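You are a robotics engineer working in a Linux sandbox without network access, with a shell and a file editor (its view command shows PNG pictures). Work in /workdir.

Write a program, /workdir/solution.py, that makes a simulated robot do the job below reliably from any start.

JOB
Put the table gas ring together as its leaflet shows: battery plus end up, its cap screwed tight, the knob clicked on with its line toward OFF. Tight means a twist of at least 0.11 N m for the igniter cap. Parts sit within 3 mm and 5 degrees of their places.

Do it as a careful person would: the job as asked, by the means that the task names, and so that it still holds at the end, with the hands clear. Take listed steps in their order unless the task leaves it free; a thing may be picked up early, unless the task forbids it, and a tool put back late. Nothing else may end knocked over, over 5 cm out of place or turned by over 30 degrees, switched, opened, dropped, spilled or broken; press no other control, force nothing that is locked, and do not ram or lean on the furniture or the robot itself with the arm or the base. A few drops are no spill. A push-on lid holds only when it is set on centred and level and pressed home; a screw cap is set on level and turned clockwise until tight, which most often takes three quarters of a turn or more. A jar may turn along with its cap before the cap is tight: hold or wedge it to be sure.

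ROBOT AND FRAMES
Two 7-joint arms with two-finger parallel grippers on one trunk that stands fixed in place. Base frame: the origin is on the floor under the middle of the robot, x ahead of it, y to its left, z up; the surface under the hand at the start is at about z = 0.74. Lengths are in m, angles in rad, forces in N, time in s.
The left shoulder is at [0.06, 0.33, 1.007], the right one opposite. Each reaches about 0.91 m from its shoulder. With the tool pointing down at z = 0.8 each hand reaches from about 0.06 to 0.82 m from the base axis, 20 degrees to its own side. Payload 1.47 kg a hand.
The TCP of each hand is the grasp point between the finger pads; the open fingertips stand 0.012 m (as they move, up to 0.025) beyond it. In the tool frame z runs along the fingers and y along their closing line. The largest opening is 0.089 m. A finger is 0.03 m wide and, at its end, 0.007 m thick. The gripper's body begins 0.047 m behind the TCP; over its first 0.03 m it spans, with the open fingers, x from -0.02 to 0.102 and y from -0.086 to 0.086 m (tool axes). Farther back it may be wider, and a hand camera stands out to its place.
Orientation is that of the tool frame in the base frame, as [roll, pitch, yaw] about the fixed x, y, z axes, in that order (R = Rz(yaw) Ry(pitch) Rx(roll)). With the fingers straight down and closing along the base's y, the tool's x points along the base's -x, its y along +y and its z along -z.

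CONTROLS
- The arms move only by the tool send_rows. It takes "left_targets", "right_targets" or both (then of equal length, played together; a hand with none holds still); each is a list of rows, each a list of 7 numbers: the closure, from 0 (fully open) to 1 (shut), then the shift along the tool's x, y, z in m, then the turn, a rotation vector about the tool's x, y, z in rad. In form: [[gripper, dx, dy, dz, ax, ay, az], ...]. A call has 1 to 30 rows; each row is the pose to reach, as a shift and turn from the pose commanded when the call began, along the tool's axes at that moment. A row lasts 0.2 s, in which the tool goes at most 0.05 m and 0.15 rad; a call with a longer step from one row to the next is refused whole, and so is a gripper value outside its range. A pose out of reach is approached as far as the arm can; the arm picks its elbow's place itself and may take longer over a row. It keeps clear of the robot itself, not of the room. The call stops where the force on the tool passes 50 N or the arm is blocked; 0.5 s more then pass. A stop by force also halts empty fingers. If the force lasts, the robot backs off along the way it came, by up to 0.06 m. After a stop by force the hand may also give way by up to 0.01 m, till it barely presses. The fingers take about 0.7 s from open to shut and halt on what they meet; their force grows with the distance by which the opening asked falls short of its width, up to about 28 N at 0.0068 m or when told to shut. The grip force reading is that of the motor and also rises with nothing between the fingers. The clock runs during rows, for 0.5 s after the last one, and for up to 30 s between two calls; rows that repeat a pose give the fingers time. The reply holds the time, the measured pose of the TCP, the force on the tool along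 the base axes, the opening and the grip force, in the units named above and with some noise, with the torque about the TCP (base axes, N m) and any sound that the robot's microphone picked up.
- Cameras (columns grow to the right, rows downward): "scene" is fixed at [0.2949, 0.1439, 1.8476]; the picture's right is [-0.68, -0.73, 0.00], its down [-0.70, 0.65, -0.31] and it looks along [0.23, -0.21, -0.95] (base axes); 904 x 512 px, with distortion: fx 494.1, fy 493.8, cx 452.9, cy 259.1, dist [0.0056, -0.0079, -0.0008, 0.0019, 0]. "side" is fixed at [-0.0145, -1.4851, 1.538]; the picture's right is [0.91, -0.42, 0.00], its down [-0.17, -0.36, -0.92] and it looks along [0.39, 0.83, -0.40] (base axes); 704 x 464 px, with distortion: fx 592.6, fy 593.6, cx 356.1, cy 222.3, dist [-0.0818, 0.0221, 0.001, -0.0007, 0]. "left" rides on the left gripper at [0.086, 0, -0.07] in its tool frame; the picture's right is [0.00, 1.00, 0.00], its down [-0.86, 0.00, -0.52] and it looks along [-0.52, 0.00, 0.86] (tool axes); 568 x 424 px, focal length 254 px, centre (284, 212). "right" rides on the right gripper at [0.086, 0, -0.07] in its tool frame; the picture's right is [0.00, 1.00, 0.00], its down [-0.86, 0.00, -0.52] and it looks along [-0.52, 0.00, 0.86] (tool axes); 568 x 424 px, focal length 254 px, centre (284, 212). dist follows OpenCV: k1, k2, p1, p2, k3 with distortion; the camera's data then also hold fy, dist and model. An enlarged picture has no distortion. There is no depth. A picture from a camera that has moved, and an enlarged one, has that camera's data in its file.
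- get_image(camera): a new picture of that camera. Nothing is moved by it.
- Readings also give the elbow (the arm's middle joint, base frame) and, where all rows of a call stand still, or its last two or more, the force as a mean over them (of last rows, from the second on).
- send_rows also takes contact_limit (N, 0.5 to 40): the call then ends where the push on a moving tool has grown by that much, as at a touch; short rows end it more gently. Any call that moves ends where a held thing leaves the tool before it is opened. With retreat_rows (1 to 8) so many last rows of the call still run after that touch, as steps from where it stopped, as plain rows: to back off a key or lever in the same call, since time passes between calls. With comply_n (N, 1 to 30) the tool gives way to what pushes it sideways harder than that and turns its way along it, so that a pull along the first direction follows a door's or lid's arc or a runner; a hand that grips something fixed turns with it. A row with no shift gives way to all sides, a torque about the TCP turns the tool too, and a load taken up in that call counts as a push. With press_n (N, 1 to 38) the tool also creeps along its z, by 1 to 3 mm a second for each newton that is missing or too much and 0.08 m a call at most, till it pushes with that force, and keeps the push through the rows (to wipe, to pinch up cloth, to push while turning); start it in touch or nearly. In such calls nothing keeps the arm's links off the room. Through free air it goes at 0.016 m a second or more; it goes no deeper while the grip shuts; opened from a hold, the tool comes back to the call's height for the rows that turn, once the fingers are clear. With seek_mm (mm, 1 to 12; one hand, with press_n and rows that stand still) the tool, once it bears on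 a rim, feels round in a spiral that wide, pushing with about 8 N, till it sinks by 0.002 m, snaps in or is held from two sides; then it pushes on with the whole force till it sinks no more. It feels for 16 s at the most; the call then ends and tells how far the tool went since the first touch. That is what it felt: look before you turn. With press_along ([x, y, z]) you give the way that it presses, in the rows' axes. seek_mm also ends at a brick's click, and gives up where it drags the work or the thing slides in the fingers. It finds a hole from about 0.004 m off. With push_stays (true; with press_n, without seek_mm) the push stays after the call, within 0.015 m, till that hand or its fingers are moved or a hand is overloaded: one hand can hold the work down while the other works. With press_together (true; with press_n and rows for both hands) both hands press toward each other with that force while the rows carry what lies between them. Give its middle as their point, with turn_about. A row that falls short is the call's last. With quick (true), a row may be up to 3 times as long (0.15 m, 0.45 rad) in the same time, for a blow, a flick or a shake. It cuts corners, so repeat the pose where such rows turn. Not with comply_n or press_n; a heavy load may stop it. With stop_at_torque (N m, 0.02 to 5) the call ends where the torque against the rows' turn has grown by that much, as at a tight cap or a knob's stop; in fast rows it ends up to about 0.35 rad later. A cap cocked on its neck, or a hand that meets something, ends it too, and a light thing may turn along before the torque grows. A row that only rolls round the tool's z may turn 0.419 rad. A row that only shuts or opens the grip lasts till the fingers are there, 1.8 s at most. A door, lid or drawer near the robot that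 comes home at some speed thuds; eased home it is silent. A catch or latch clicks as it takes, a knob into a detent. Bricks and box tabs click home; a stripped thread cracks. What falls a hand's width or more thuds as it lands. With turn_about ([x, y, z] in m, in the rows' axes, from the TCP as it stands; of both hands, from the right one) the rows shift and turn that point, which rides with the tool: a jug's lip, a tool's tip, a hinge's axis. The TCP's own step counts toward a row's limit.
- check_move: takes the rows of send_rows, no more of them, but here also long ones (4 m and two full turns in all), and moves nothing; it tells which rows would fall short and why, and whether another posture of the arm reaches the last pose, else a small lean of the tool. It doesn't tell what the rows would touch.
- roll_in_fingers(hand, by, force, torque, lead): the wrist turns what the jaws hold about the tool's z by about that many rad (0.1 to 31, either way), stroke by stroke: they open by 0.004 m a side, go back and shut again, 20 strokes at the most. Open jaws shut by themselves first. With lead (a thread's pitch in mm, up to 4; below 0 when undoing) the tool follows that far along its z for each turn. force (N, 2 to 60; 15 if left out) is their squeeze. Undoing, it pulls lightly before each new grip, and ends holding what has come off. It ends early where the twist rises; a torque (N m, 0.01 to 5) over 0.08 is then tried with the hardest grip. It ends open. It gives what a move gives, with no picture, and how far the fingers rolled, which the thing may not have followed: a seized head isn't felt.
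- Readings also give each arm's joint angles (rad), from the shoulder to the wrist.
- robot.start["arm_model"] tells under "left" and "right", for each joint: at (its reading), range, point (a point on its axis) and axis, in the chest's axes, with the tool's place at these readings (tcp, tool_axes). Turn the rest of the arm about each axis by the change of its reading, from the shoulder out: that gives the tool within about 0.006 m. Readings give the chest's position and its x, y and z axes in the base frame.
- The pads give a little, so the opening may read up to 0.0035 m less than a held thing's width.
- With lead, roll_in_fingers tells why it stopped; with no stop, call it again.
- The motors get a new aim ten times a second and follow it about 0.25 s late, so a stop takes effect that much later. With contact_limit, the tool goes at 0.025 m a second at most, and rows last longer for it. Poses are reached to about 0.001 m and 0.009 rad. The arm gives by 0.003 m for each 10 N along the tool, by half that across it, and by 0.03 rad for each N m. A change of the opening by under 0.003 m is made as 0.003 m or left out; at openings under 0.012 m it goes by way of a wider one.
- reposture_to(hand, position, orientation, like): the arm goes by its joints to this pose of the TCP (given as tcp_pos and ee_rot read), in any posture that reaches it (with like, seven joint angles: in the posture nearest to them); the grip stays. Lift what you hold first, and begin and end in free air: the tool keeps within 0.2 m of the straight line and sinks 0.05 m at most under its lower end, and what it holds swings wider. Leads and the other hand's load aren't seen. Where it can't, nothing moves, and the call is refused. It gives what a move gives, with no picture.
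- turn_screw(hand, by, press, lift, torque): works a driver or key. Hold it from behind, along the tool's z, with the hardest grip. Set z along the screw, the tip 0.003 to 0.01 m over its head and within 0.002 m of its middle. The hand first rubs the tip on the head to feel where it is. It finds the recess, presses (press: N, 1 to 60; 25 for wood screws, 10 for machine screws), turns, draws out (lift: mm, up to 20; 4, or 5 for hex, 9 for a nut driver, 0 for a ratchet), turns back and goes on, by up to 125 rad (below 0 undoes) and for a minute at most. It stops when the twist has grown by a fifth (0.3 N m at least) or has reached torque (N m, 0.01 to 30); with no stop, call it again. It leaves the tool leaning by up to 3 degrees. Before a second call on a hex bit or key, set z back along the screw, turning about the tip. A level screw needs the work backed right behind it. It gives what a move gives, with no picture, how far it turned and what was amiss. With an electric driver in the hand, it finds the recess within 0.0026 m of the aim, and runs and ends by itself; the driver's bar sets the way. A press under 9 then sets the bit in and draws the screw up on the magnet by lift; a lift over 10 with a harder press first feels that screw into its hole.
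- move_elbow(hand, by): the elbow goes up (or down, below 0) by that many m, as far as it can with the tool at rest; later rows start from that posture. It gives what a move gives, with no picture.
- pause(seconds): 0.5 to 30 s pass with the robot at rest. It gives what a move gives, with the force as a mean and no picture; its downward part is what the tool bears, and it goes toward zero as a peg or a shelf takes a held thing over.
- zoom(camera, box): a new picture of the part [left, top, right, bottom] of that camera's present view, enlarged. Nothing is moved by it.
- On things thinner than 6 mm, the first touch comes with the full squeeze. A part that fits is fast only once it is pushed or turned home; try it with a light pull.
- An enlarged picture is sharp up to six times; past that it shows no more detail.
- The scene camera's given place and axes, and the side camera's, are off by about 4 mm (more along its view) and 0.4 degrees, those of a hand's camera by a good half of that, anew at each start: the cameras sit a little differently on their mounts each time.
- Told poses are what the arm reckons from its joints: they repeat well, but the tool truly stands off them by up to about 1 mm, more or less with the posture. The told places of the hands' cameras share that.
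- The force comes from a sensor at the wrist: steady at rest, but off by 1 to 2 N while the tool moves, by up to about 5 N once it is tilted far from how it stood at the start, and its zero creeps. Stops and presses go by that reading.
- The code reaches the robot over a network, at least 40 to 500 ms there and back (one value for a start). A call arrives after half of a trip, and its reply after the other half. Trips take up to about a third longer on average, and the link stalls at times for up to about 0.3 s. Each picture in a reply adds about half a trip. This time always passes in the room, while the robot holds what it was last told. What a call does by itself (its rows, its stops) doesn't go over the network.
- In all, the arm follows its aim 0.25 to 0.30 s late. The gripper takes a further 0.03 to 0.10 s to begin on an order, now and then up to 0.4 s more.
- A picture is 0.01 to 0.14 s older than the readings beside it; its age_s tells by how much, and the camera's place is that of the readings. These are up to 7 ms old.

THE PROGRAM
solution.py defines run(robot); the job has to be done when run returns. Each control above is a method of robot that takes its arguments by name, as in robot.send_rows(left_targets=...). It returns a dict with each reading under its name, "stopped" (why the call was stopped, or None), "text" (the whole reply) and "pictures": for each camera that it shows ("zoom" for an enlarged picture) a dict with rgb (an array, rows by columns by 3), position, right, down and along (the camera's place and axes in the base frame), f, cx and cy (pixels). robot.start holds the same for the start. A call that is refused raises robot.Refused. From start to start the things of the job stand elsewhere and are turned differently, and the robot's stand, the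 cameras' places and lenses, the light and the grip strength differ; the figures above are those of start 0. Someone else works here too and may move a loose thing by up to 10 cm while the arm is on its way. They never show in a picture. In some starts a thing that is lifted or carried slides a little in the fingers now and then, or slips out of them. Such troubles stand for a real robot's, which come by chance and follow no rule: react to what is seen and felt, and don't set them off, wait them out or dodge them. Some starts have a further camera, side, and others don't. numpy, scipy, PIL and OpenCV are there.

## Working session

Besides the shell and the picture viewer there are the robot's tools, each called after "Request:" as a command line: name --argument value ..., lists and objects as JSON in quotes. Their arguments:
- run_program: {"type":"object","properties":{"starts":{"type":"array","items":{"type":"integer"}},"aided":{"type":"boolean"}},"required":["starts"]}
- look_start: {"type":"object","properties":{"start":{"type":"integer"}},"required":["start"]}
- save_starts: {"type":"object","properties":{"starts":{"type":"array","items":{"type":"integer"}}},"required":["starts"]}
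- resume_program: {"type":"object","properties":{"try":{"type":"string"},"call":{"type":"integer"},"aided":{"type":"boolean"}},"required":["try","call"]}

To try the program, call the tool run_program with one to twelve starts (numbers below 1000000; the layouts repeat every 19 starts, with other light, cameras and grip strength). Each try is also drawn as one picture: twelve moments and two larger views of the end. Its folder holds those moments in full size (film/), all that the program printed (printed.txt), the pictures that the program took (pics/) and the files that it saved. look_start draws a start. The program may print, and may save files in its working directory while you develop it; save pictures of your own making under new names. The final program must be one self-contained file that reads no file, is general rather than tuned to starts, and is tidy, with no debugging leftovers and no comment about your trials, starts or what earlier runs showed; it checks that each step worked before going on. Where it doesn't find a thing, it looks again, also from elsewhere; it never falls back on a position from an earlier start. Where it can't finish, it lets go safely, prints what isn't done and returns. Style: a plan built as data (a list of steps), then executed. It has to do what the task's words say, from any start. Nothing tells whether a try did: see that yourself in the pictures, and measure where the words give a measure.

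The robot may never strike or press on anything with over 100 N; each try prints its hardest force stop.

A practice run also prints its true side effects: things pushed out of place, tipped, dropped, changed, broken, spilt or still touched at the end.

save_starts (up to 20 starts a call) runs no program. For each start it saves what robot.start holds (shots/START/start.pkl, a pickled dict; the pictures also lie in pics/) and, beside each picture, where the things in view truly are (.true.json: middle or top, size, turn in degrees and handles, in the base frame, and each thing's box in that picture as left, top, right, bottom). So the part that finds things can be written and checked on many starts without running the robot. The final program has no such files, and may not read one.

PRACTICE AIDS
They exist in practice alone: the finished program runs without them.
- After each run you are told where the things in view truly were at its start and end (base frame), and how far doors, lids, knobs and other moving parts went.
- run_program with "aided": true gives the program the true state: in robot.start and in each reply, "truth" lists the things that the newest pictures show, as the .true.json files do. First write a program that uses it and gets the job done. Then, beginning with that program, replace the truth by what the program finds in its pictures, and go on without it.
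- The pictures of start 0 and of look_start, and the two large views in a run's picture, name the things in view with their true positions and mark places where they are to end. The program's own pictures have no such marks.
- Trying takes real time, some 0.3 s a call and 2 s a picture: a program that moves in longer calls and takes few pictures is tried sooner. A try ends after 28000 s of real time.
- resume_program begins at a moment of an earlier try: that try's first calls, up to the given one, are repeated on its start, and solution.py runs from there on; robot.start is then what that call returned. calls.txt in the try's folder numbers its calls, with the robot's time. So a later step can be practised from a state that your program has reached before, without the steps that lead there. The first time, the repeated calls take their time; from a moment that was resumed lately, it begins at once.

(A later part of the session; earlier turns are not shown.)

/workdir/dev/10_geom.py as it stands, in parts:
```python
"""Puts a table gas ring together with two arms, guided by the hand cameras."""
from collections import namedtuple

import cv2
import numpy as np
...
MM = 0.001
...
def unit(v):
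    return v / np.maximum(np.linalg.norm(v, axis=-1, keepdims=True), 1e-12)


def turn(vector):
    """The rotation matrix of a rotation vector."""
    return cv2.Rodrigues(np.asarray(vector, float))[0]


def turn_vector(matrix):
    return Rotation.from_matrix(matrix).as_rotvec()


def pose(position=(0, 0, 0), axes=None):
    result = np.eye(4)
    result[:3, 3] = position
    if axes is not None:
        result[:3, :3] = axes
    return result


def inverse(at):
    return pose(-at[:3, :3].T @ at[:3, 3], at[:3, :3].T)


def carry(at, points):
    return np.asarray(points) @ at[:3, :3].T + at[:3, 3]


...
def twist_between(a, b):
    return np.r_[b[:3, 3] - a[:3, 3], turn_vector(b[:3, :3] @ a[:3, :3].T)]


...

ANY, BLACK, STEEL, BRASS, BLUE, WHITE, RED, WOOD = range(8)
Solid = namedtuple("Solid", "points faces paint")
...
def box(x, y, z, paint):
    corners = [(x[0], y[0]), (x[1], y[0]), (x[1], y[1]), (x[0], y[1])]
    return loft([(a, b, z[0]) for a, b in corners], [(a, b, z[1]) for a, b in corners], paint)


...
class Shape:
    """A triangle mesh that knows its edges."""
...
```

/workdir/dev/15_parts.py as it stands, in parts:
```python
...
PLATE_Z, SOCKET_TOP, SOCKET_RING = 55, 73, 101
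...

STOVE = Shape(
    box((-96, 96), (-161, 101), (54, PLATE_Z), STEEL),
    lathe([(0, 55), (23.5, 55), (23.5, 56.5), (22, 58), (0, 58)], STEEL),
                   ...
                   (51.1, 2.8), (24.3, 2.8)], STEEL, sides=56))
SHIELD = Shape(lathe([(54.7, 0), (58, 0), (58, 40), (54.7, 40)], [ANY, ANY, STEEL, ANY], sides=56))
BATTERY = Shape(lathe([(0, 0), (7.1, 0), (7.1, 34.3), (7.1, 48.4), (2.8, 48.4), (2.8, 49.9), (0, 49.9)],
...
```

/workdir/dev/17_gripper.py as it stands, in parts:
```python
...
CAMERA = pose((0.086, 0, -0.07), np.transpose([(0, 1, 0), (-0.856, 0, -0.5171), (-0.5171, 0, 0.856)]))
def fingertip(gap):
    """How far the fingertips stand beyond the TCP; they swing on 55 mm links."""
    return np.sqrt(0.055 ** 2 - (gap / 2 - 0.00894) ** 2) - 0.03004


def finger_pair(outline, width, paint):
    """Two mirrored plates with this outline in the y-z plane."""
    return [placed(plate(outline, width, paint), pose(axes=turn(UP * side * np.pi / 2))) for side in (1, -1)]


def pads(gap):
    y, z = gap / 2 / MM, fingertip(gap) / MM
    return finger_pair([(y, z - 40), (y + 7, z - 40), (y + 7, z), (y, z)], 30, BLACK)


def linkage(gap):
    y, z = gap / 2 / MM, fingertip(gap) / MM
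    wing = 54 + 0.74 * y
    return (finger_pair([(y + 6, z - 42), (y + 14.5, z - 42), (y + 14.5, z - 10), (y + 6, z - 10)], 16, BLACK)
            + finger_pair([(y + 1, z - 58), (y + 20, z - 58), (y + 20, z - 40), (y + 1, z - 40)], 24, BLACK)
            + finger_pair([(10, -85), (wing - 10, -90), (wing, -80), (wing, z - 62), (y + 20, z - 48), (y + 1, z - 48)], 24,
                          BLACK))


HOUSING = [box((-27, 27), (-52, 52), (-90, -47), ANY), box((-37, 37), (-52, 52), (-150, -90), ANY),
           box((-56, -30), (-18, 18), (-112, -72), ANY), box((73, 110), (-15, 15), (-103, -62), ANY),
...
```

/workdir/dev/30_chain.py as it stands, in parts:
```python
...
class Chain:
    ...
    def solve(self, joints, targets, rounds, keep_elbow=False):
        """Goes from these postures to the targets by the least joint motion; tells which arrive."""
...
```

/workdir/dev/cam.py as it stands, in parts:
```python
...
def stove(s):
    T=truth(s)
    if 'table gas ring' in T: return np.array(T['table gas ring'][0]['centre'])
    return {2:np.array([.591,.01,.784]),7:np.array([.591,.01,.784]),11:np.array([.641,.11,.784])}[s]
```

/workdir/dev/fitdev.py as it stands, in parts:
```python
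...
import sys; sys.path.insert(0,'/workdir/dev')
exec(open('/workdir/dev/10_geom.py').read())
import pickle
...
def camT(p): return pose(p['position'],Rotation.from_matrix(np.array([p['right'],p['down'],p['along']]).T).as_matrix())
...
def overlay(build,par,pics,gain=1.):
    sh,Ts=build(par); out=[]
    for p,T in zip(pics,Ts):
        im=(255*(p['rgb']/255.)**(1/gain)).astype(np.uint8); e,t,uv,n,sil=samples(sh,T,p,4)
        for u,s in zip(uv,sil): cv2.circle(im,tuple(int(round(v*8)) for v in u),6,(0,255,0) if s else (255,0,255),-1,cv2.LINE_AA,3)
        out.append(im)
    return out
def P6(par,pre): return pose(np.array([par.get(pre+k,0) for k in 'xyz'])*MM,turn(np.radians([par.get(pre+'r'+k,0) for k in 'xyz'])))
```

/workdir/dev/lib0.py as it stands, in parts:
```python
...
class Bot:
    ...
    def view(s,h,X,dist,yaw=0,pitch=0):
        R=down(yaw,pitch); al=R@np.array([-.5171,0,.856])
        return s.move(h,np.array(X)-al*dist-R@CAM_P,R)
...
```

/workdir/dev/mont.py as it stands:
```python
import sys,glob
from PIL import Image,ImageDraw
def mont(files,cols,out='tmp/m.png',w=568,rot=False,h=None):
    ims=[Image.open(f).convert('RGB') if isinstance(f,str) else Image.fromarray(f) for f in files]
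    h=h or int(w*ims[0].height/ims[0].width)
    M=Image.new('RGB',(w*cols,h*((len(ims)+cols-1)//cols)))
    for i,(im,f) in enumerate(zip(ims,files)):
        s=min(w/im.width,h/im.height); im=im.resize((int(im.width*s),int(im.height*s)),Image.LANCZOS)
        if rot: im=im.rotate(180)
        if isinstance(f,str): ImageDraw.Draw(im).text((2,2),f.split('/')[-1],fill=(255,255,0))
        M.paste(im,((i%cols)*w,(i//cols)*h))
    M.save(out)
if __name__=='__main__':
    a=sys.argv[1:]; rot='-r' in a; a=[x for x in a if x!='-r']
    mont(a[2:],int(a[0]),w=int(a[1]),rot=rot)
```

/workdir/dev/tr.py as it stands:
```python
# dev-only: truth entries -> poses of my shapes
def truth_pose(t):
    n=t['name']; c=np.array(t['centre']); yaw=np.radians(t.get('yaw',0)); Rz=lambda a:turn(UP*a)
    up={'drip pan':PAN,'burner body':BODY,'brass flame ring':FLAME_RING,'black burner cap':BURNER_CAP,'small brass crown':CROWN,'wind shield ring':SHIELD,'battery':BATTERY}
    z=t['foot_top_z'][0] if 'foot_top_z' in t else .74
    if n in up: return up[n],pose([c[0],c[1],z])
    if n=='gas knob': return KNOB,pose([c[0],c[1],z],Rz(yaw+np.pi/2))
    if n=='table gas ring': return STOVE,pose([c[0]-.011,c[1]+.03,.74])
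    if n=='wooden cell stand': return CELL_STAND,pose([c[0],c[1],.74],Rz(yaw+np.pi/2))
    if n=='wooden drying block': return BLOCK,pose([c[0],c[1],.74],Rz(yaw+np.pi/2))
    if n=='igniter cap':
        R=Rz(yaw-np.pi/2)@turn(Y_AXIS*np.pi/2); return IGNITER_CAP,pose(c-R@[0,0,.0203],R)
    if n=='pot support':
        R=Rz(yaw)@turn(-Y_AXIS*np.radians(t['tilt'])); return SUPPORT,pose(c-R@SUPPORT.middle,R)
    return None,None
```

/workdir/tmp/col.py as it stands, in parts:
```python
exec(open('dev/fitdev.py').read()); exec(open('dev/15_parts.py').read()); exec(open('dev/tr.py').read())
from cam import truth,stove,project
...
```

View /workdir/tmp/m.png

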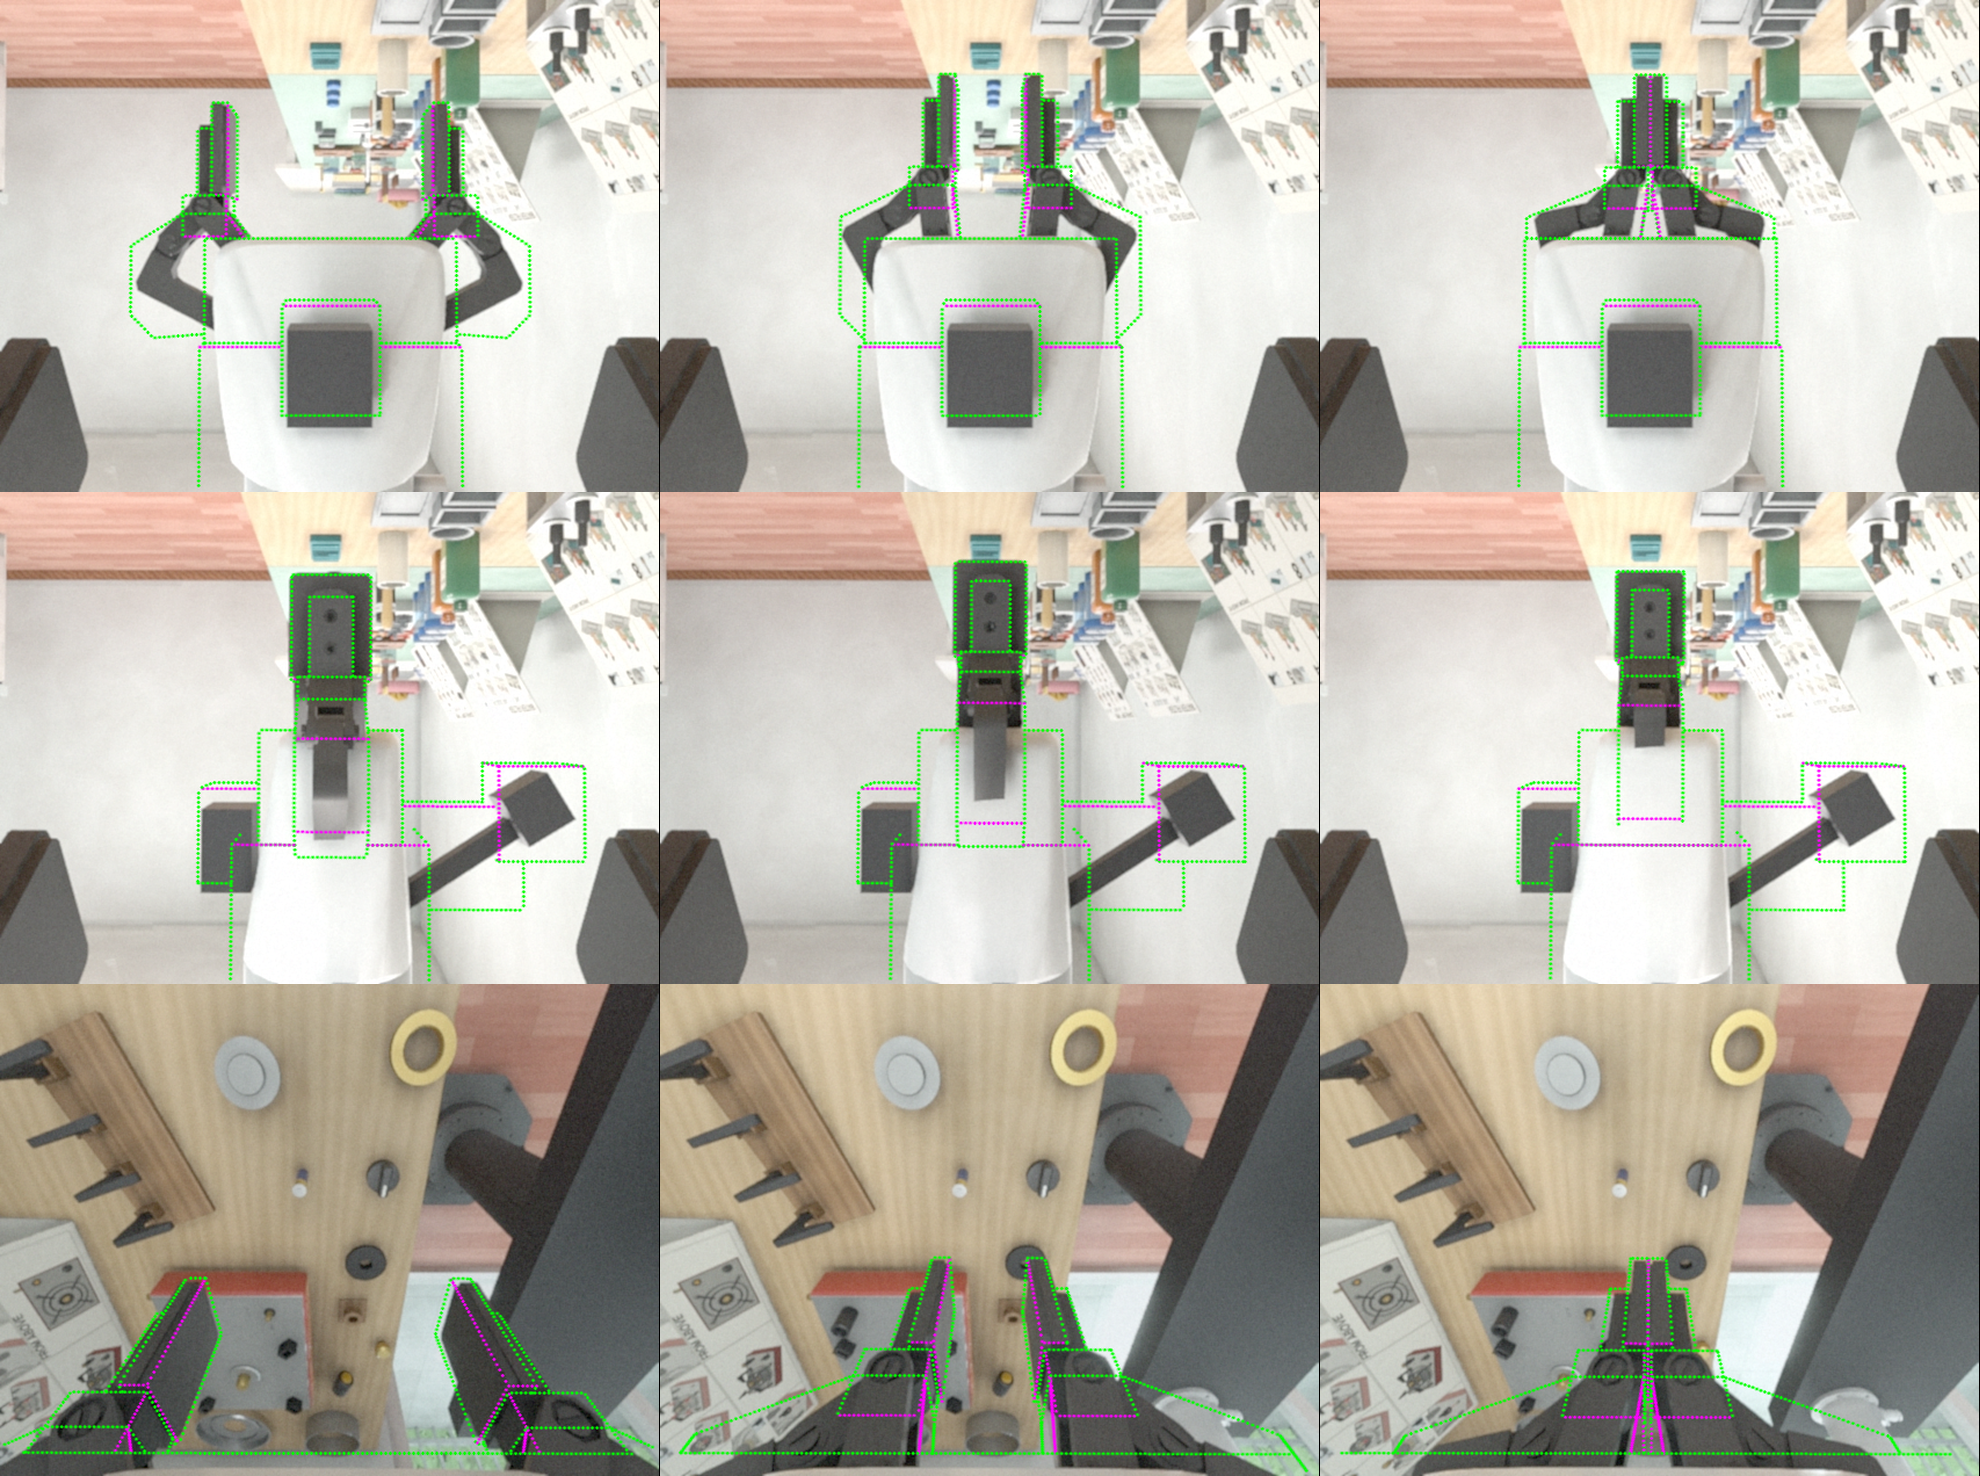

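```bash
cd /workdir; python3 - <<'E'
import re
p='dev/10_geom.py'; s=open(p).read()
s=s.replace("ANY, BLACK, STEEL, BRASS, BLUE, WHITE, RED, WOOD = range(8)","ANY, BLACK, STEEL, SHINY, BRASS, BLUE, WHITE, RED, WOOD, TABLE = range(10)")
s=s.replace("from collections import namedtuple\n","from collections import namedtuple\nfrom functools import lru_cache\n")
open(p,'w').write(s)
p='dev/15_parts.py'; s=open(p).read()
s=s.replace("[ANY, ANY, STEEL, ANY], sides=56","SHINY, sides=56")
s=s.replace("""    box((-96, 96), (-161, 101), (54, PLATE_Z), STEEL),""","""    box((-100, 100), (-165, 105), (4, 53), RED),
    box((-96, 96), (-161, 101), (53, PLATE_Z), STEEL),""")
open(p,'w').write(s)
p='dev/17_gripper.py'; s=open(p).read()
s=s.replace("wing = 54 + 0.74 * y","wing = 52 + 0.72 * y")
s=s[:s.index("HOUSING = ")]+'''@lru_cache(maxsize=64)
def gripper(gap):
    return Shape(*pads(gap), *linkage(gap), box((-27, 27), (-52, 52), (-90, -47), ANY),
                 box((-37, 37), (-52, 52), (-150, -90), ANY), box((-56, -30), (-18, 18), (-114, -72), ANY),
                 box((73, 110), (-15, 15), (-103, -62), ANY), box((30, 73), (-6, 6), (-120, -82), ANY))
'''
open(p,'w').write(s)
E
cat > dev/20_see.py <<'E'


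# ---------------------------------------------------------------- seeing

class Thing:
    """A shape at a place."""

    def __init__(self, shape, at, name=None):
        self.shape, self.at, self.name = shape, at, name

    def moved(self, at):
        return Thing(self.shape, at, self.name)

    @property
    def middle(self):
        return carry(self.at, self.shape.middle)


def ramp(value, low, high):
    return np.clip((value - low) / (high - low), 0, 1)


def hues(light):
    """Warmth, greenness and brightness of logarithmic colours."""
    red, green, blue = np.moveaxis(light, -1, 0)
    return red - blue, green - (red + blue) / 2, green


def sample(image, pixels):
    pixels = pixels.astype(np.float32)
    return cv2.remap(image, pixels[..., 0], pixels[..., 1], cv2.INTER_LINEAR, borderMode=cv2.BORDER_REPLICATE)


class View:
    """A picture, the place it was taken from, and how much each pixel looks like each paint."""

    def __init__(self, picture, tone=None, mount=None, gap=None):
        rgb, self.f = picture["rgb"], picture["f"]
        self.centre = np.array([picture["cx"], picture["cy"]]) - 0.5
        self.size = np.array(rgb.shape[1::-1])
        if picture.get("dist") is not None:
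            lens = np.array([[self.f, 0, self.centre[0]], [0, picture["fy"], self.centre[1]], [0, 0, 1]])
            rgb = cv2.undistort(rgb, lens, np.array(picture["dist"]))
        axes = np.transpose([picture["right"], picture["down"], picture["along"]])
        self.eye = pose(picture["position"], Rotation.from_matrix(axes).as_matrix())
        self.mount, self.gap = mount, gap
        if mount is not None:
            self.eye = self.eye @ inverse(CAMERA) @ mount
        self.light = np.log(cv2.GaussianBlur(rgb.astype(np.float32), (0, 0), 0.7) + 10)
        self.tone = self.table_tone() if tone is None else tone
        self.paints = self.classify()

    @property
    def tool(self):
        return self.eye @ inverse(self.mount)

    def own_gripper(self):
        return [] if self.mount is None else [Thing(gripper(round(self.gap, 3)), self.tool)]

    def project(self, points):
        """The pixels and depths of points in the base frame."""
        local = carry(inverse(self.eye), points)
        return self.f * local[..., :2] / np.maximum(local[..., 2:], 1e-3) + self.centre, local[..., 2]

    def shows(self, pixels, border=2):
        return ((pixels > border) & (pixels < self.size - 1 - border)).all(axis=-1)

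    def table_tone(self):
        """The colour of the bare table in this camera: the commonest warm one in front of the robot."""
        x, y = np.meshgrid(np.arange(0.38, 0.8, 0.01), np.arange(-0.8, 0.42, 0.01))
        pixels = self.project(np.c_[x.ravel(), y.ravel(), np.full(x.size, TABLE_Z)])[0]
        light = sample(self.light, pixels[None, self.shows(pixels)])[0]
        warm = hues(light)[0]
        return np.median(light[warm > np.percentile(warm, 8) + 0.25], axis=0)

    def classify(self):
        warm, green, bright = hues(self.light - self.tone)
        wooden = (ramp(warm, -0.2, -0.1) * ramp(warm, 0.32, 0.22)
                  * ramp(green - 0.1 * warm, -0.04, -0.025) * ramp(green, 0.075, 0.05))
        lit = cv2.resize(np.dstack([wooden * bright, wooden]) * (bright > -0.9)[..., None], None, fx=0.125, fy=0.125,
                         interpolation=cv2.INTER_AREA)
        lit = cv2.GaussianBlur(lit, (0, 0), 4)
        bright = bright - cv2.resize(lit[..., 0] / (lit[..., 1] + 0.03), tuple(self.size))
        table = wooden * ramp(bright, -0.6, -0.35)
        neutral = ramp(warm, -0.14, -0.26) * ramp(green, -0.13, -0.09)
        looks = {ANY: np.ones_like(warm), TABLE: table, SHINY: 1 - table,
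                 BLACK: ramp(bright, -0.35, -0.65) * ramp(abs(green + 0.02), 0.12, 0.08),
                 STEEL: neutral * ramp(bright, -0.85, -0.55), WHITE: neutral * ramp(bright, -0.6, -0.2),
                 BRASS: ramp(green, 0.04, 0.08), BLUE: ramp(green, -0.06, -0.11) * ramp(warm, -0.1, -0.35),
                 RED: ramp(green, -0.05, -0.1) * ramp(warm, 0.1, 0.25),
                 WOOD: ramp(warm, 0.03, 0.12) * ramp(bright, -0.05, -0.25) * ramp(abs(green), 0.08, 0.05)}
        return np.stack([looks[paint] for paint in sorted(looks)]).astype(np.float32)

    def cast(self, pixels, things):
        """For the ray through each pixel: the depth and paint of what it meets first, and which thing that is."""
        rays = np.c_[(pixels - self.centre) / self.f, np.ones(len(pixels))].astype(np.float32)
        nearness, paint, owner = np.full(len(rays), 1e-6), np.full(len(rays), ANY), np.full(len(rays), -1)
        for index, thing in enumerate(things):
            shape, local = thing.shape, inverse(self.eye) @ thing.at
            near = np.flatnonzero(np.linalg.norm(np.cross(unit(rays), carry(local, shape.middle)), axis=1) < shape.radius)
            if len(near) == 0:
                continue
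            corners = carry(local, shape.corners)
            spans = np.cross(corners[:, [1, 2, 0]], corners[:, [2, 0, 1]])
            volume = np.sum(spans[:, 0] * corners[:, 0], axis=1)
            front = np.flatnonzero(volume < -1e-13)
            a, b, c = rays[near] @ (spans[front] / volume[front, None, None]).transpose(1, 2, 0).astype(np.float32)
            met = (a + b + c) * (np.minimum(np.minimum(a, b), c) >= 0)
            nearer = met.max(axis=1) > nearness[near]
            hit, face = near[nearer], met[nearer].argmax(axis=1)
            nearness[hit], paint[hit], owner[hit] = met[nearer].max(axis=1), shape.paint[front[face]], index
        return 1 / nearness, paint, owner

    def outline(self, thing):
        """Evenly spaced points on the thing's creases and contours, and their directions, in the base frame."""
        shape = thing.shape
        eye = carry(inverse(thing.at), self.eye[:3, 3])
        facing = (np.sum(shape.normal * (eye - shape.corners[:, 0]), axis=1) > 0)[shape.sides].sum(axis=1)
        ends = carry(thing.at, shape.points)[shape.edges[(facing == 1) | ((facing == 2) & shape.crease)]]
        pixels, depth = self.project(ends)
        pixels = np.clip(pixels, 0, self.size)
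        length = np.linalg.norm(pixels[:, 1] - pixels[:, 0], axis=1) * (depth > 0.02).all(axis=1)
        total = np.cumsum(length)
        along = np.arange(1, total[-1], max(2.5, total[-1] / 500))
        edge = np.searchsorted(total, along)
        span = ends[edge, 0] - ends[edge, 1]
        return ends[edge, 1] + span * ((total[edge] - along) / length[edge])[:, None], unit(span)

    def trace(self, thing, others, reach):
        """Searches across the thing's expected edges for real ones, up to about `reach` to either side."""
        points, tangents = self.outline(thing)
        pixels, depth = self.project(points)
        across = unit(self.project(points + tangents * 1e-4)[0] - pixels) @ [[0, 1], [-1, 0]]
        step = max(1.0, reach * self.f / max(self.project(thing.middle)[1], 0.05) / SEARCH)
        things = [thing] + others + self.own_gripper()
        met, paint, owner = (found.reshape(3, -1) for found in self.cast(
            np.vstack([pixels + across * step * side for side in (0, -2, 2)]), things))
        crowded = np.isin(owner[1:], [i for i, other in enumerate(things) if i and other.name is None]).any(axis=0)
        keep = self.shows(pixels) & (met[0] > depth - 0.6 * MM) & ~crowded & (owner[1:] == 0).any(axis=0)
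        if not keep.any():
            return None
        points, pixels, depth, across, paint = points[keep], pixels[keep], depth[keep], across[keep], paint[1:, keep]

        line = pixels[:, None] + across[:, None] * step * np.arange(-SEARCH - 2, SEARCH + 3)[:, None]
        beside = (across @ [[0, -1.5], [1.5, 0]])[:, None]
        light = sum(sample(self.light, line + beside * side) for side in (-1, 0, 1)) / 3
        slope = np.linalg.norm(light[:, 2:] - light[:, :-2], axis=2)
        before, here, after = slope[:, :-2], slope[:, 1:-1], slope[:, 2:]
        places = np.arange(-SEARCH, SEARCH + 1) + np.clip((before - after) / (2 * (before - 2 * here + after) - 1e-9), -0.5, 0.5)
        column, row = np.clip(line.round().astype(int), 0, self.size - 1).transpose(2, 0, 1)
        inner = self.paints[paint[0][:, None], row[:, :-4], column[:, :-4]]
        outer = self.paints[paint[1][:, None], row[:, 4:], column[:, 4:]]
        strength = ((here >= before) & (here >= after)) * here ** 2 / (here ** 2 + 0.01) * (0.2 + 0.8 * inner) * (0.2 + 0.8 * outer)

        slant = np.sum(across * (pixels - self.centre), axis=1) / self.f
        push = np.c_[across, -slant] @ self.eye[:3, :3].T * (self.f / depth / step)[:, None]
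        return Trace(points, push, places, strength, np.where(paint[0] == paint[1], 0.3, 1.0))


TABLE_Z, SEARCH = 0.74, 12
Trace = namedtuple("Trace", "points push places strength weight")
Match = namedtuple("Match", "thing score seen")
SCATTER = np.random.default_rng(0).normal(size=(1500, 6))


def likeliest_twist(trace, slopes, start, spread):
    """Tries twists all over the given spread, in ever smaller clouds round the best."""
    best, rows = np.zeros(6), np.arange(len(slopes))
    for width, blur in ((1, 2.0), (0.4, 1.2), (0.15, 0.8)):
        strength = cv2.GaussianBlur(trace.strength, (11, 1), blur) * blur * 2.5
        strength = np.pad(np.minimum(strength, 1), ((0, 0), (1, 1))) * trace.weight[:, None]
        tries = np.vstack([best, best + SCATTER * spread * width])
        columns = np.clip(tries @ slopes.T + SEARCH + 1.5, 0, 2 * SEARCH + 2).astype(int)
        merit = strength[rows, columns].sum(axis=1) / trace.weight.sum()
        best = tries[np.argmax(merit - 0.004 * np.sum(((start + tries) / spread) ** 2, axis=1))]
    return best


def settled_twist(trace, slopes, start, spread, twist):
    """Draws the outline onto the nearest strong edges by weighted least squares; also tells how well it lies."""
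    rows = np.arange(len(slopes))
    for width in (2.5, 2.0, 1.5, 1.2, 1.2):
        fit = trace.strength * np.exp(-0.5 * ((trace.places - (slopes @ twist)[:, None]) / width) ** 2)
        best = fit.argmax(axis=1)
        weighted = slopes * (0.5 * trace.weight * fit[rows, best])[:, None]
        twist = np.linalg.solve(weighted.T @ slopes + np.diag(spread ** -2.0),
                                weighted.T @ trace.places[rows, best] - start / spread ** 2)
    return twist, float(trace.weight @ fit[rows, best] / trace.weight.sum())


def match(thing, views, others, spread, frame=None):
    """Lays the thing's edges onto the pictures; `spread` is how far it may shift and turn in the frame's axes."""
    spread = np.maximum(spread, 1e-6)
    frame = pose(thing.middle) if frame is None else frame
    local, twist = inverse(frame) @ thing.at, np.zeros(6)
    widest = 2.2 * max(spread[:3].max(), spread[3:].max() * thing.shape.radius)
    for reach in (max(widest, 3 * MM), max(widest / 3, 2.5 * MM), 2 * MM):
        traces = [trace for trace in (view.trace(thing, others, reach) for view in views) if trace]
        if not traces:
            return Match(thing, 0.0, 0.0)
        trace = Trace(*map(np.concatenate, zip(*traces)))
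        push = trace.push @ frame[:3, :3]
        slopes = np.c_[push, np.cross(carry(inverse(frame), trace.points), push)]
        guess = likeliest_twist(trace, slopes, twist, spread) if reach >= widest else np.zeros(6)
        change, score = settled_twist(trace, slopes, twist, spread, guess)
        twist = twist + change
        thing = thing.moved(frame @ pose(twist[:3], turn(twist[3:])) @ local)
    return Match(thing, score, float(trace.weight.sum()))


def mount_of(view):
    """Where a hand's camera truly sits on its gripper, as told by its own finger pads."""
    tool, view.mount = view.tool, None
    fingers = Thing(Shape(*pads(view.gap)), tool)
    found = match(fingers, [view], [Thing(Shape(*linkage(view.gap)), tool)], [2 * MM] * 3 + [0.002] * 3, view.eye)
    view.mount = inverse(found.thing.at) @ view.eye
    view.eye = tool @ view.mount
    return view.mount
E
cat > dev/dv.py <<'E'
# dev-only: load the final-style modules plus helpers
import sys,glob,pickle,time,os; sys.path.insert(0,'/workdir/dev')
for _f in sorted(glob.glob('/workdir/dev/[0-9][0-9]_*.py')): exec(compile(open(_f).read(),_f,'exec'))
exec(open('/workdir/dev/tr.py').read())
from mont import mont
np.set_printoptions(precision=3,suppress=True,linewidth=170)
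def rgb_of(v,gain=1.4): return (255*(np.clip(np.exp(v.light)-10,0,255)/255)**(1/gain)).astype(np.uint8)
def draw(v,thing,others=[],im=None):
    im=rgb_of(v) if im is None else im; t=v.trace(thing,others,2*MM)
    if t is None: return im
    ok=(t.strength*np.exp(-.5*(t.places/1.2)**2)).max(1)
    for u,w,o in zip(v.project(t.points)[0],t.weight,ok): cv2.circle(im,tuple(int(round(x*8)) for x in u),8 if w>.5 else 4,(0,255,0) if o>.35 else (255,0,255),-1,cv2.LINE_AA,3)
    return im
def paintpic(v):
    col={BLACK:(0,0,0),STEEL:(150,150,150),BRASS:(255,220,0),BLUE:(0,0,255),RED:(255,0,0),WOOD:(140,80,30),TABLE:(120,220,160)}
    w=np.stack([v.paints[k] for k in col],-1); return ((w@np.array(list(col.values()))+.05*np.array([255,0,255]))/(w.sum(-1,keepdims=True)+.05)).astype(np.uint8)
def tw(a,b): t=twist_between(a,b); return np.r_[t[:3]*1000,np.degrees(t[3:])].round(2)
E
cat > tmp/a.py <<'E'
exec(open('dev/dv.py').read())
out=[]
for s in (0,3,7,11,13,16):
    st=pickle.load(open(f'shots/{s}/start.pkl','rb'))
    for h in('left','right','scene'):
        t=time.time(); v=View(st['pictures'][h],None,*((CAMERA,st[h+'_finger_gap']) if h!='scene' else ()))
        out.append(paintpic(v))
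        if h!='scene': print(s,h,np.exp(v.tone)-10,tw(CAMERA,mount_of(v)),round(time.time()-t,2))
mont(out,6,w=335)
E
python3 tmp/a.py
```

```text
0 left [124.072  94.918  62.188] [-1.45 -0.4   1.21  0.01 -0.   -0.  ] 0.07
0 right [151.679 119.957  84.452] [-1.83 -0.74  3.78 -0.13  0.03  0.07] 0.04
3 left [144.596 112.872  80.555] [-1.51 -3.19 -2.03 -0.07  0.07  0.01] 0.04
3 right [157.94  130.88   96.782] [-2.36  1.02  3.08 -0.02  0.04  0.03] 0.04
7 left [127.761 102.306  75.969] [-4.91 -1.11  1.26 -0.01  0.07 -0.01] 0.04
7 right [133.254 126.558 103.466] [ 2.72  1.33 -0.71 -0.04  0.    0.03] 0.04
11 left [126.296  97.94   67.507] [-0.6  -3.24 -1.13  0.05 -0.01 -0.07] 0.04
11 right [126.883 101.418  70.22 ] [ 3.22  2.69 -0.81  0.01  0.01 -0.07] 0.04
13 left [155.737 119.912  80.871] [-3.11  2.21  2.01  0.08  0.06 -0.01] 0.04
13 right [189.912 157.876 108.907] [ 2.4  -1.6  -0.83  0.04  0.01  0.  ] 0.04
16 left [181.405 146.807 105.348] [-1.05 -2.32  2.33 -0.07  0.03  0.02] 0.04
16 right [199.758 165.312 115.274] [ 0.15  0.24 -2.7  -0.05 -0.04  0.04] 0.04
```

View /workdir/tmp/m.png

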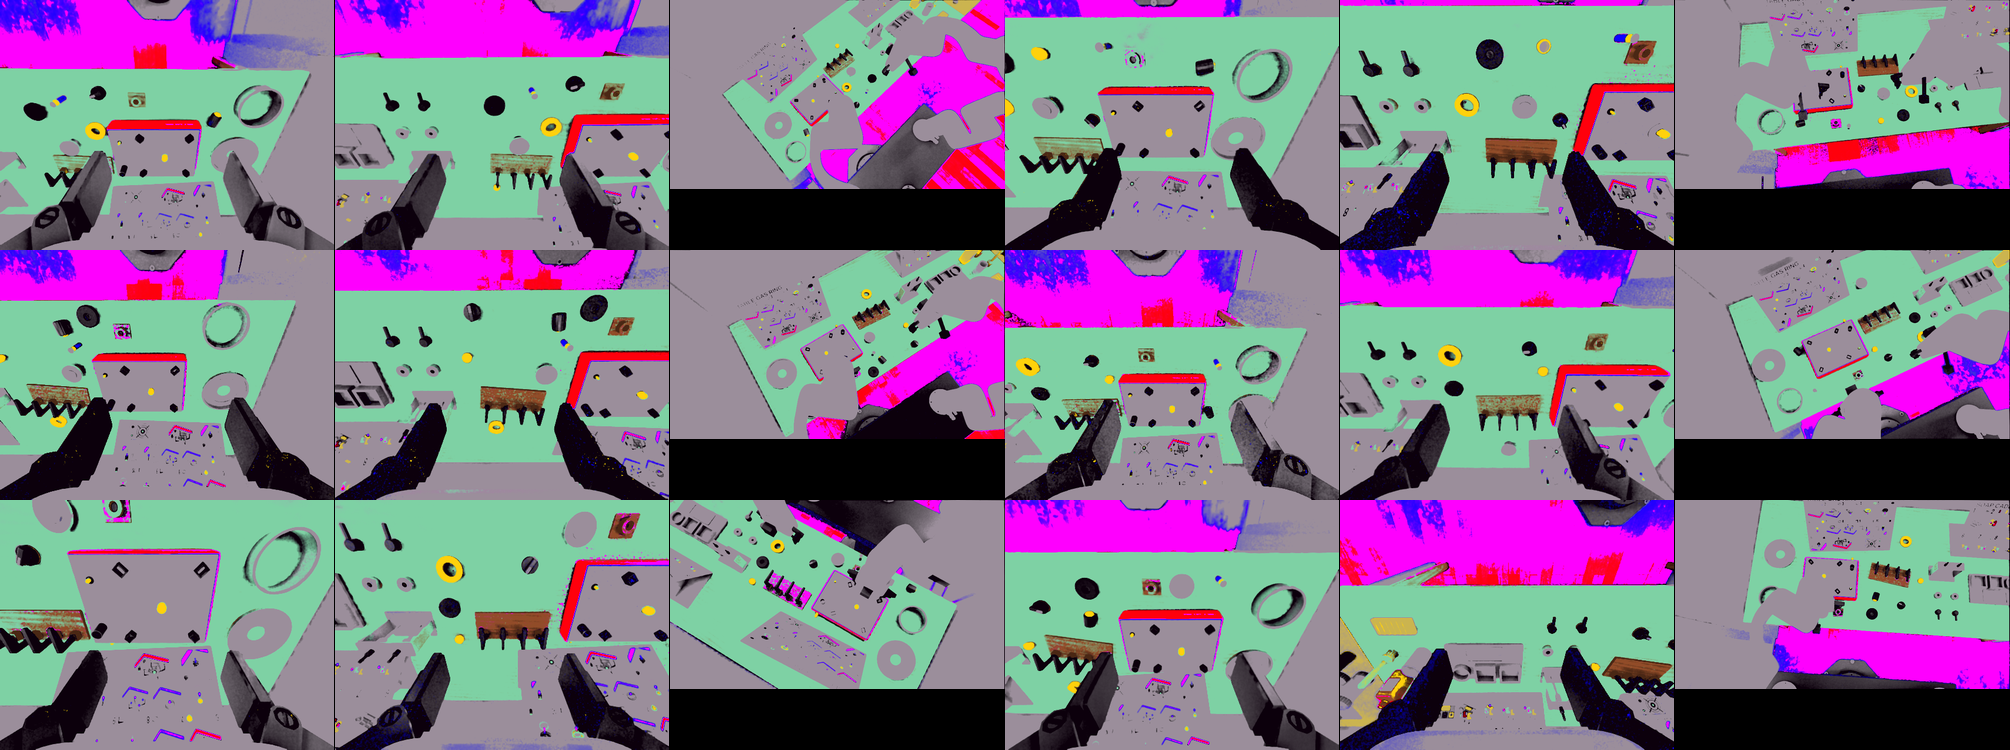

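```bash
cd /workdir; cat > tmp/a.py <<'E'
exec(open('dev/dv.py').read())
from cam import stove
out=[]
for run,s in(('005_start5',5),('004_start0',0)):
    L=pickle.load(open(f'runs/{run}/log.pkl','rb')); st=pickle.load(open(f'shots/{s}/start.pkl','rb')); S=stove(s)
    v=View(st['pictures']['left'],None,CAMERA,st['left_finger_gap']); m=mount_of(v); tone=v.tone; print('mount',tw(CAMERA,m))
    T=Thing(STOVE,pose([S[0]-.011,S[1]+.03,.74]),'stove')
    for i,e in enumerate(L):
        if e['tag']=='stove' and e['pic']['f']<300:
            v=View(e['pic'],tone,CAMERA,.0888); m2=mount_of(v); v=View(e['pic'],tone,m,.0888)
            t=time.time(); r=match(T,[v],[],[3*MM]*3+[.01]*3,T.at); print(i,tw(CAMERA,m2)[:3],tw(T.at,r.thing.at),round(r.score,2),round(r.seen),round(time.time()-t,2))
            out.append(draw(v,r.thing))
mont([out[i] for i in(0,2,4,5,6,8)],3,w=660)
E
python3 tmp/a.py
```

```text
mount [-1.78 -1.26  1.3  -0.12  0.09 -0.  ]
0 [-1.7  -1.13  1.45] [ 0.11  0.17 -1.32 -0.12  0.55 -0.07] 0.47 306 0.03
7 [-1.74 -1.23  1.37] [-0.97  0.31 -1.   -0.46 -0.12 -0.02] 0.46 270 0.03
14 [-1.67 -1.49  1.51] [-1.42 -0.69 -1.09  0.23 -0.08 -0.  ] 0.55 308 0.03
21 [-1.37 -1.17  1.35] [-0.88 -0.44 -1.68 -0.18 -0.25 -0.01] 0.51 368 0.03
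29 [-1.6  -1.24  1.54] [ 0.44  0.56 -2.47  0.07 -0.2   0.04] 0.56 368 0.03
36 [-1.67 -1.26  1.52] [ 5.75  1.87 -1.49  0.35 -0.12  0.3 ] 0.46 282 0.03
42 [-1.81 -1.34  1.53] [-0.33  1.46 -1.15  0.33 -0.01 -0.01] 0.48 302 0.03
mount [-1.45 -0.4   1.21  0.01 -0.   -0.  ]
0 [-1.58 -0.46  1.28] [ 0.59 -0.25 -1.16 -0.02  0.51  0.01] 0.55 335 0.03
8 [-1.68 -0.78  1.21] [ 0.19  0.38 -0.74 -0.23 -0.02 -0.13] 0.49 265 0.03
14 [-1.83 -0.61  1.27] [-0.46 -0.15 -1.08 -0.   -0.18 -0.08] 0.55 341 0.03
22 [-1.41 -0.42  1.34] [-0.22 -0.8  -0.52  0.18  0.05 -0.05] 0.51 288 0.03
```

View /workdir/tmp/m.png

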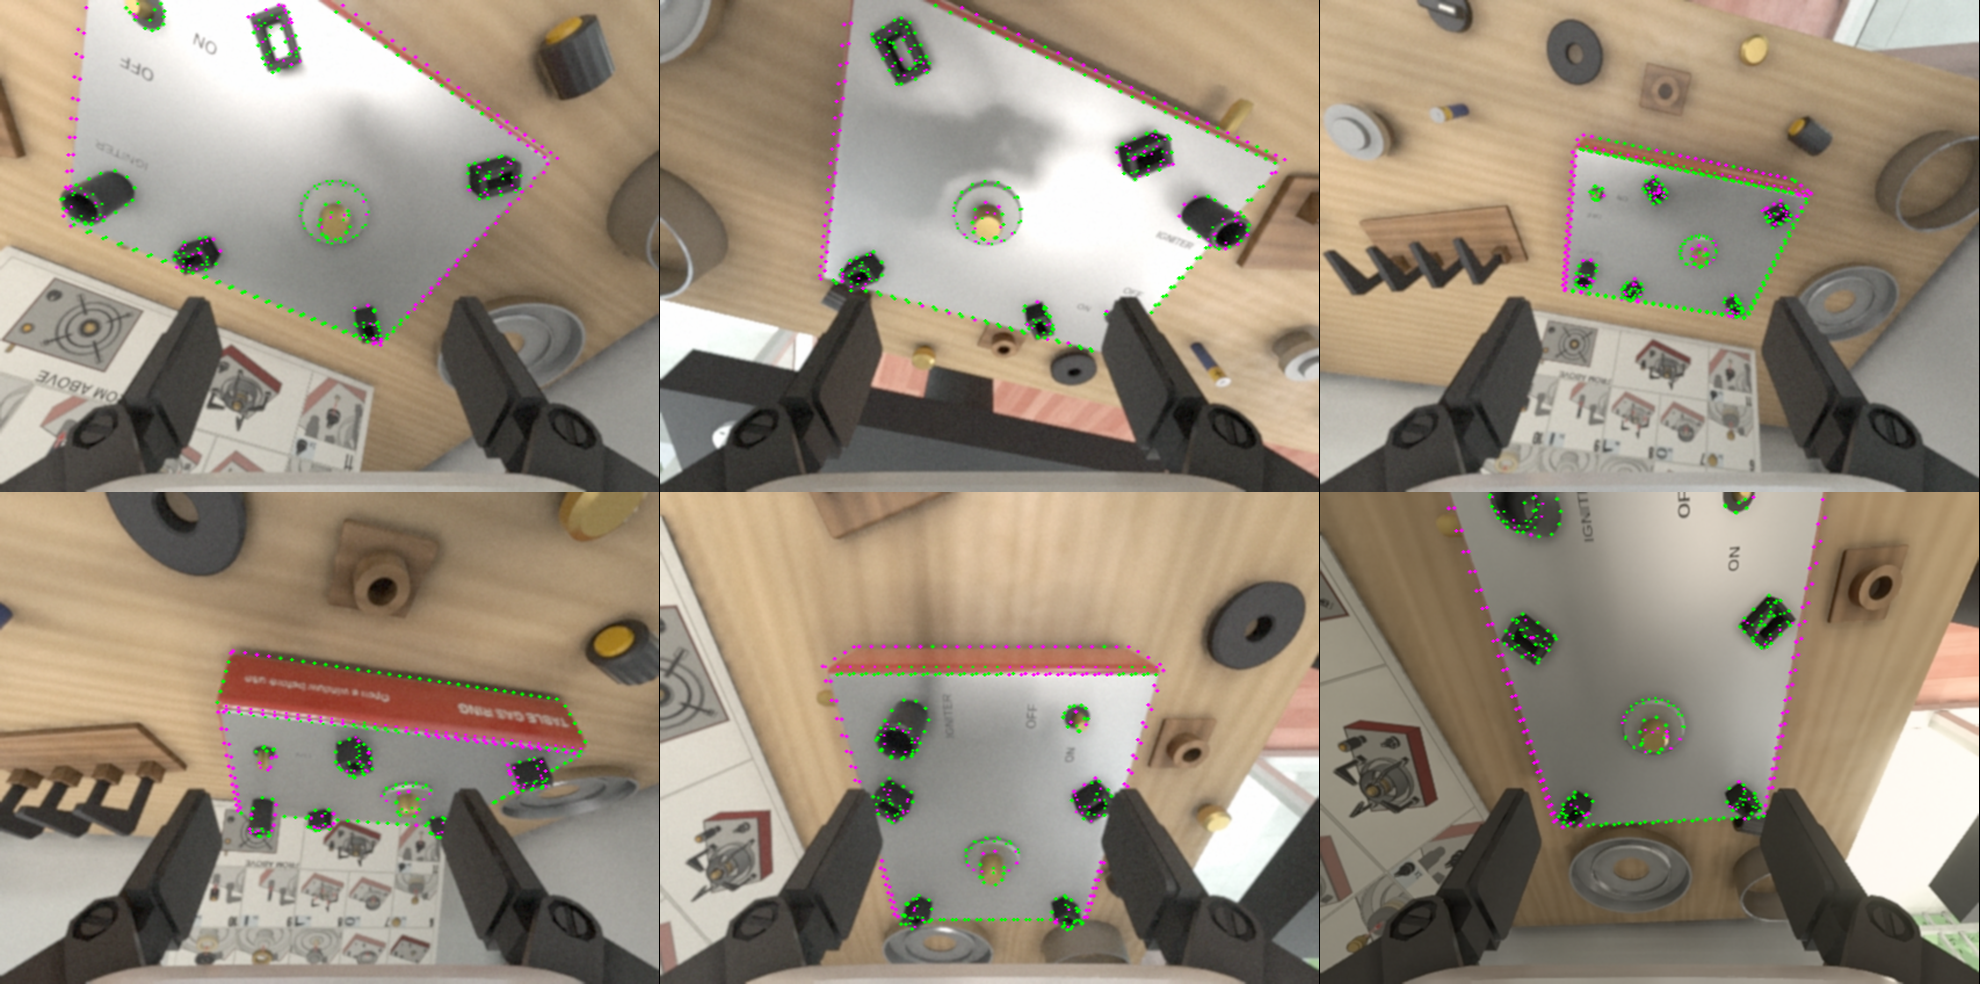

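```bash
cd /workdir; cat > tmp/a.py <<'E'
exec(open('dev/fitdev.py').read()); exec(open('dev/15_parts.py').read()); exec(open('dev/17_gripper.py').read())
from cam import stove
src=open('dev/15_parts.py').read(); src=src[src.index('STOVE = Shape('):src.index('BODY = ')]
src=src.replace("box((-100, 100), (-165, 105), (4, 53), RED)","box((-q['bx'],q['bx']),(-30-q['by'],-30+q['by']),(q['b0'],q['b1']),RED)").replace("box((-96, 96), (-161, 101), (53, PLATE_Z)","box((-q['px'],q['px']),(-30-q['py'],-30+q['py']),(q['b1'],55)")
for run,s in(('005_start5',5),('004_start0',0)):
    L=pickle.load(open(f'runs/{run}/log.pkl','rb')); S=stove(s); E=[e for e in L if e['tag']=='stove']
    nat=[e['pic'] for e in E if e['pic']['f']<300]
    for p in nat: p['rgb']=p['rgb'].copy()
    pics=[e['pic'] for e in E][:36]
    def build(q):
        d=dict(globals(),q=q); exec(src,d); at=pose([S[0]-.011,S[1]+.03,.74])@P6(q,'s')
        return d['STOVE'],[inverse(camT(p)@P6(q,'c'))@at for p in pics]
    par=dict(bx=96,by=131,b0=4,b1=53,px=96,py=131,sx=0,sy=0,srz=0,cx=-1,cy=1,cz=1,crx=0,cry=0,crz=0)
    pr={k:(.3 if 'r' in k else 3) for k in par}
    par=fit(build,par,pr,pics,sched=(10,8,5,3,2,2,1.5))
    M=CAMERA@P6(par,'c'); print('mount',(M[:3,3]-CAMERA[:3,3])*1000,np.degrees(turn_vector(M[:3,:3]@CAMERA[:3,:3].T)))
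    def b2(q):
        y=44.4+q['g']; z=fingertip(.0888)/MM+q['t']
        return Shape(*finger_pair([(y,z-40),(y+q['th'],z-40),(y+q['th'],z),(y,z)],2*q['w'],BLACK)),[inverse(M)@P6(q,'o')]*len(nat)
    q=dict(g=0,t=0,th=7,w=15,ox=0,oy=0); q=fit(b2,q,{k:1 for k in q},nat,sched=(3,2,2,1.5))
mont([overlay(b2,q,nat,1.5)[0][230:400,60:508].repeat(4,0).repeat(4,1)],1,w=1792)
E
python3 tmp/a.py
```

```text
bx=95.95(0.02) by=130.89(0.03) b0=-4.99(0.26) b1=54.65(0.06) px=95.82(0.01) py=130.73(0.02) sx=-0.40(0.01) sy=-0.26(0.01) srz=0.03(0.01) cx=-0.96(0.02) cy=-0.23(0.02) cz=0.88(0.01) crx=-0.05(0.01) cry=-0.02(0.00) crz=-0.01(0.01) rms 0.63
mount [-0.261 -0.955  0.869] [ 0.021 -0.048 -0.004]
g=0.87(0.16) t=1.26(0.19) th=7.77(0.10) w=14.65(0.10) ox=-0.68(0.31) oy=0.10(0.03) rms 0.5
bx=96.16(0.15) by=131.00(3.00) b0=4.00(3.00) b1=52.51(2.96) px=95.66(0.01) py=130.75(0.02) sx=0.22(0.08) sy=-0.25(0.01) srz=-0.43(0.20) cx=0.05(0.29) cy=-0.12(0.03) cz=0.92(0.01) crx=-0.10(0.01) cry=-0.15(0.10) crz=0.30(0.17) rms 0.55
mount [-0.372  0.054  0.854] [-0.023 -0.096  0.334]
g=0.66(0.20) t=1.07(0.23) th=7.93(0.12) w=14.71(0.13) ox=-0.49(0.39) oy=-0.04(0.04) rms 0.5
```

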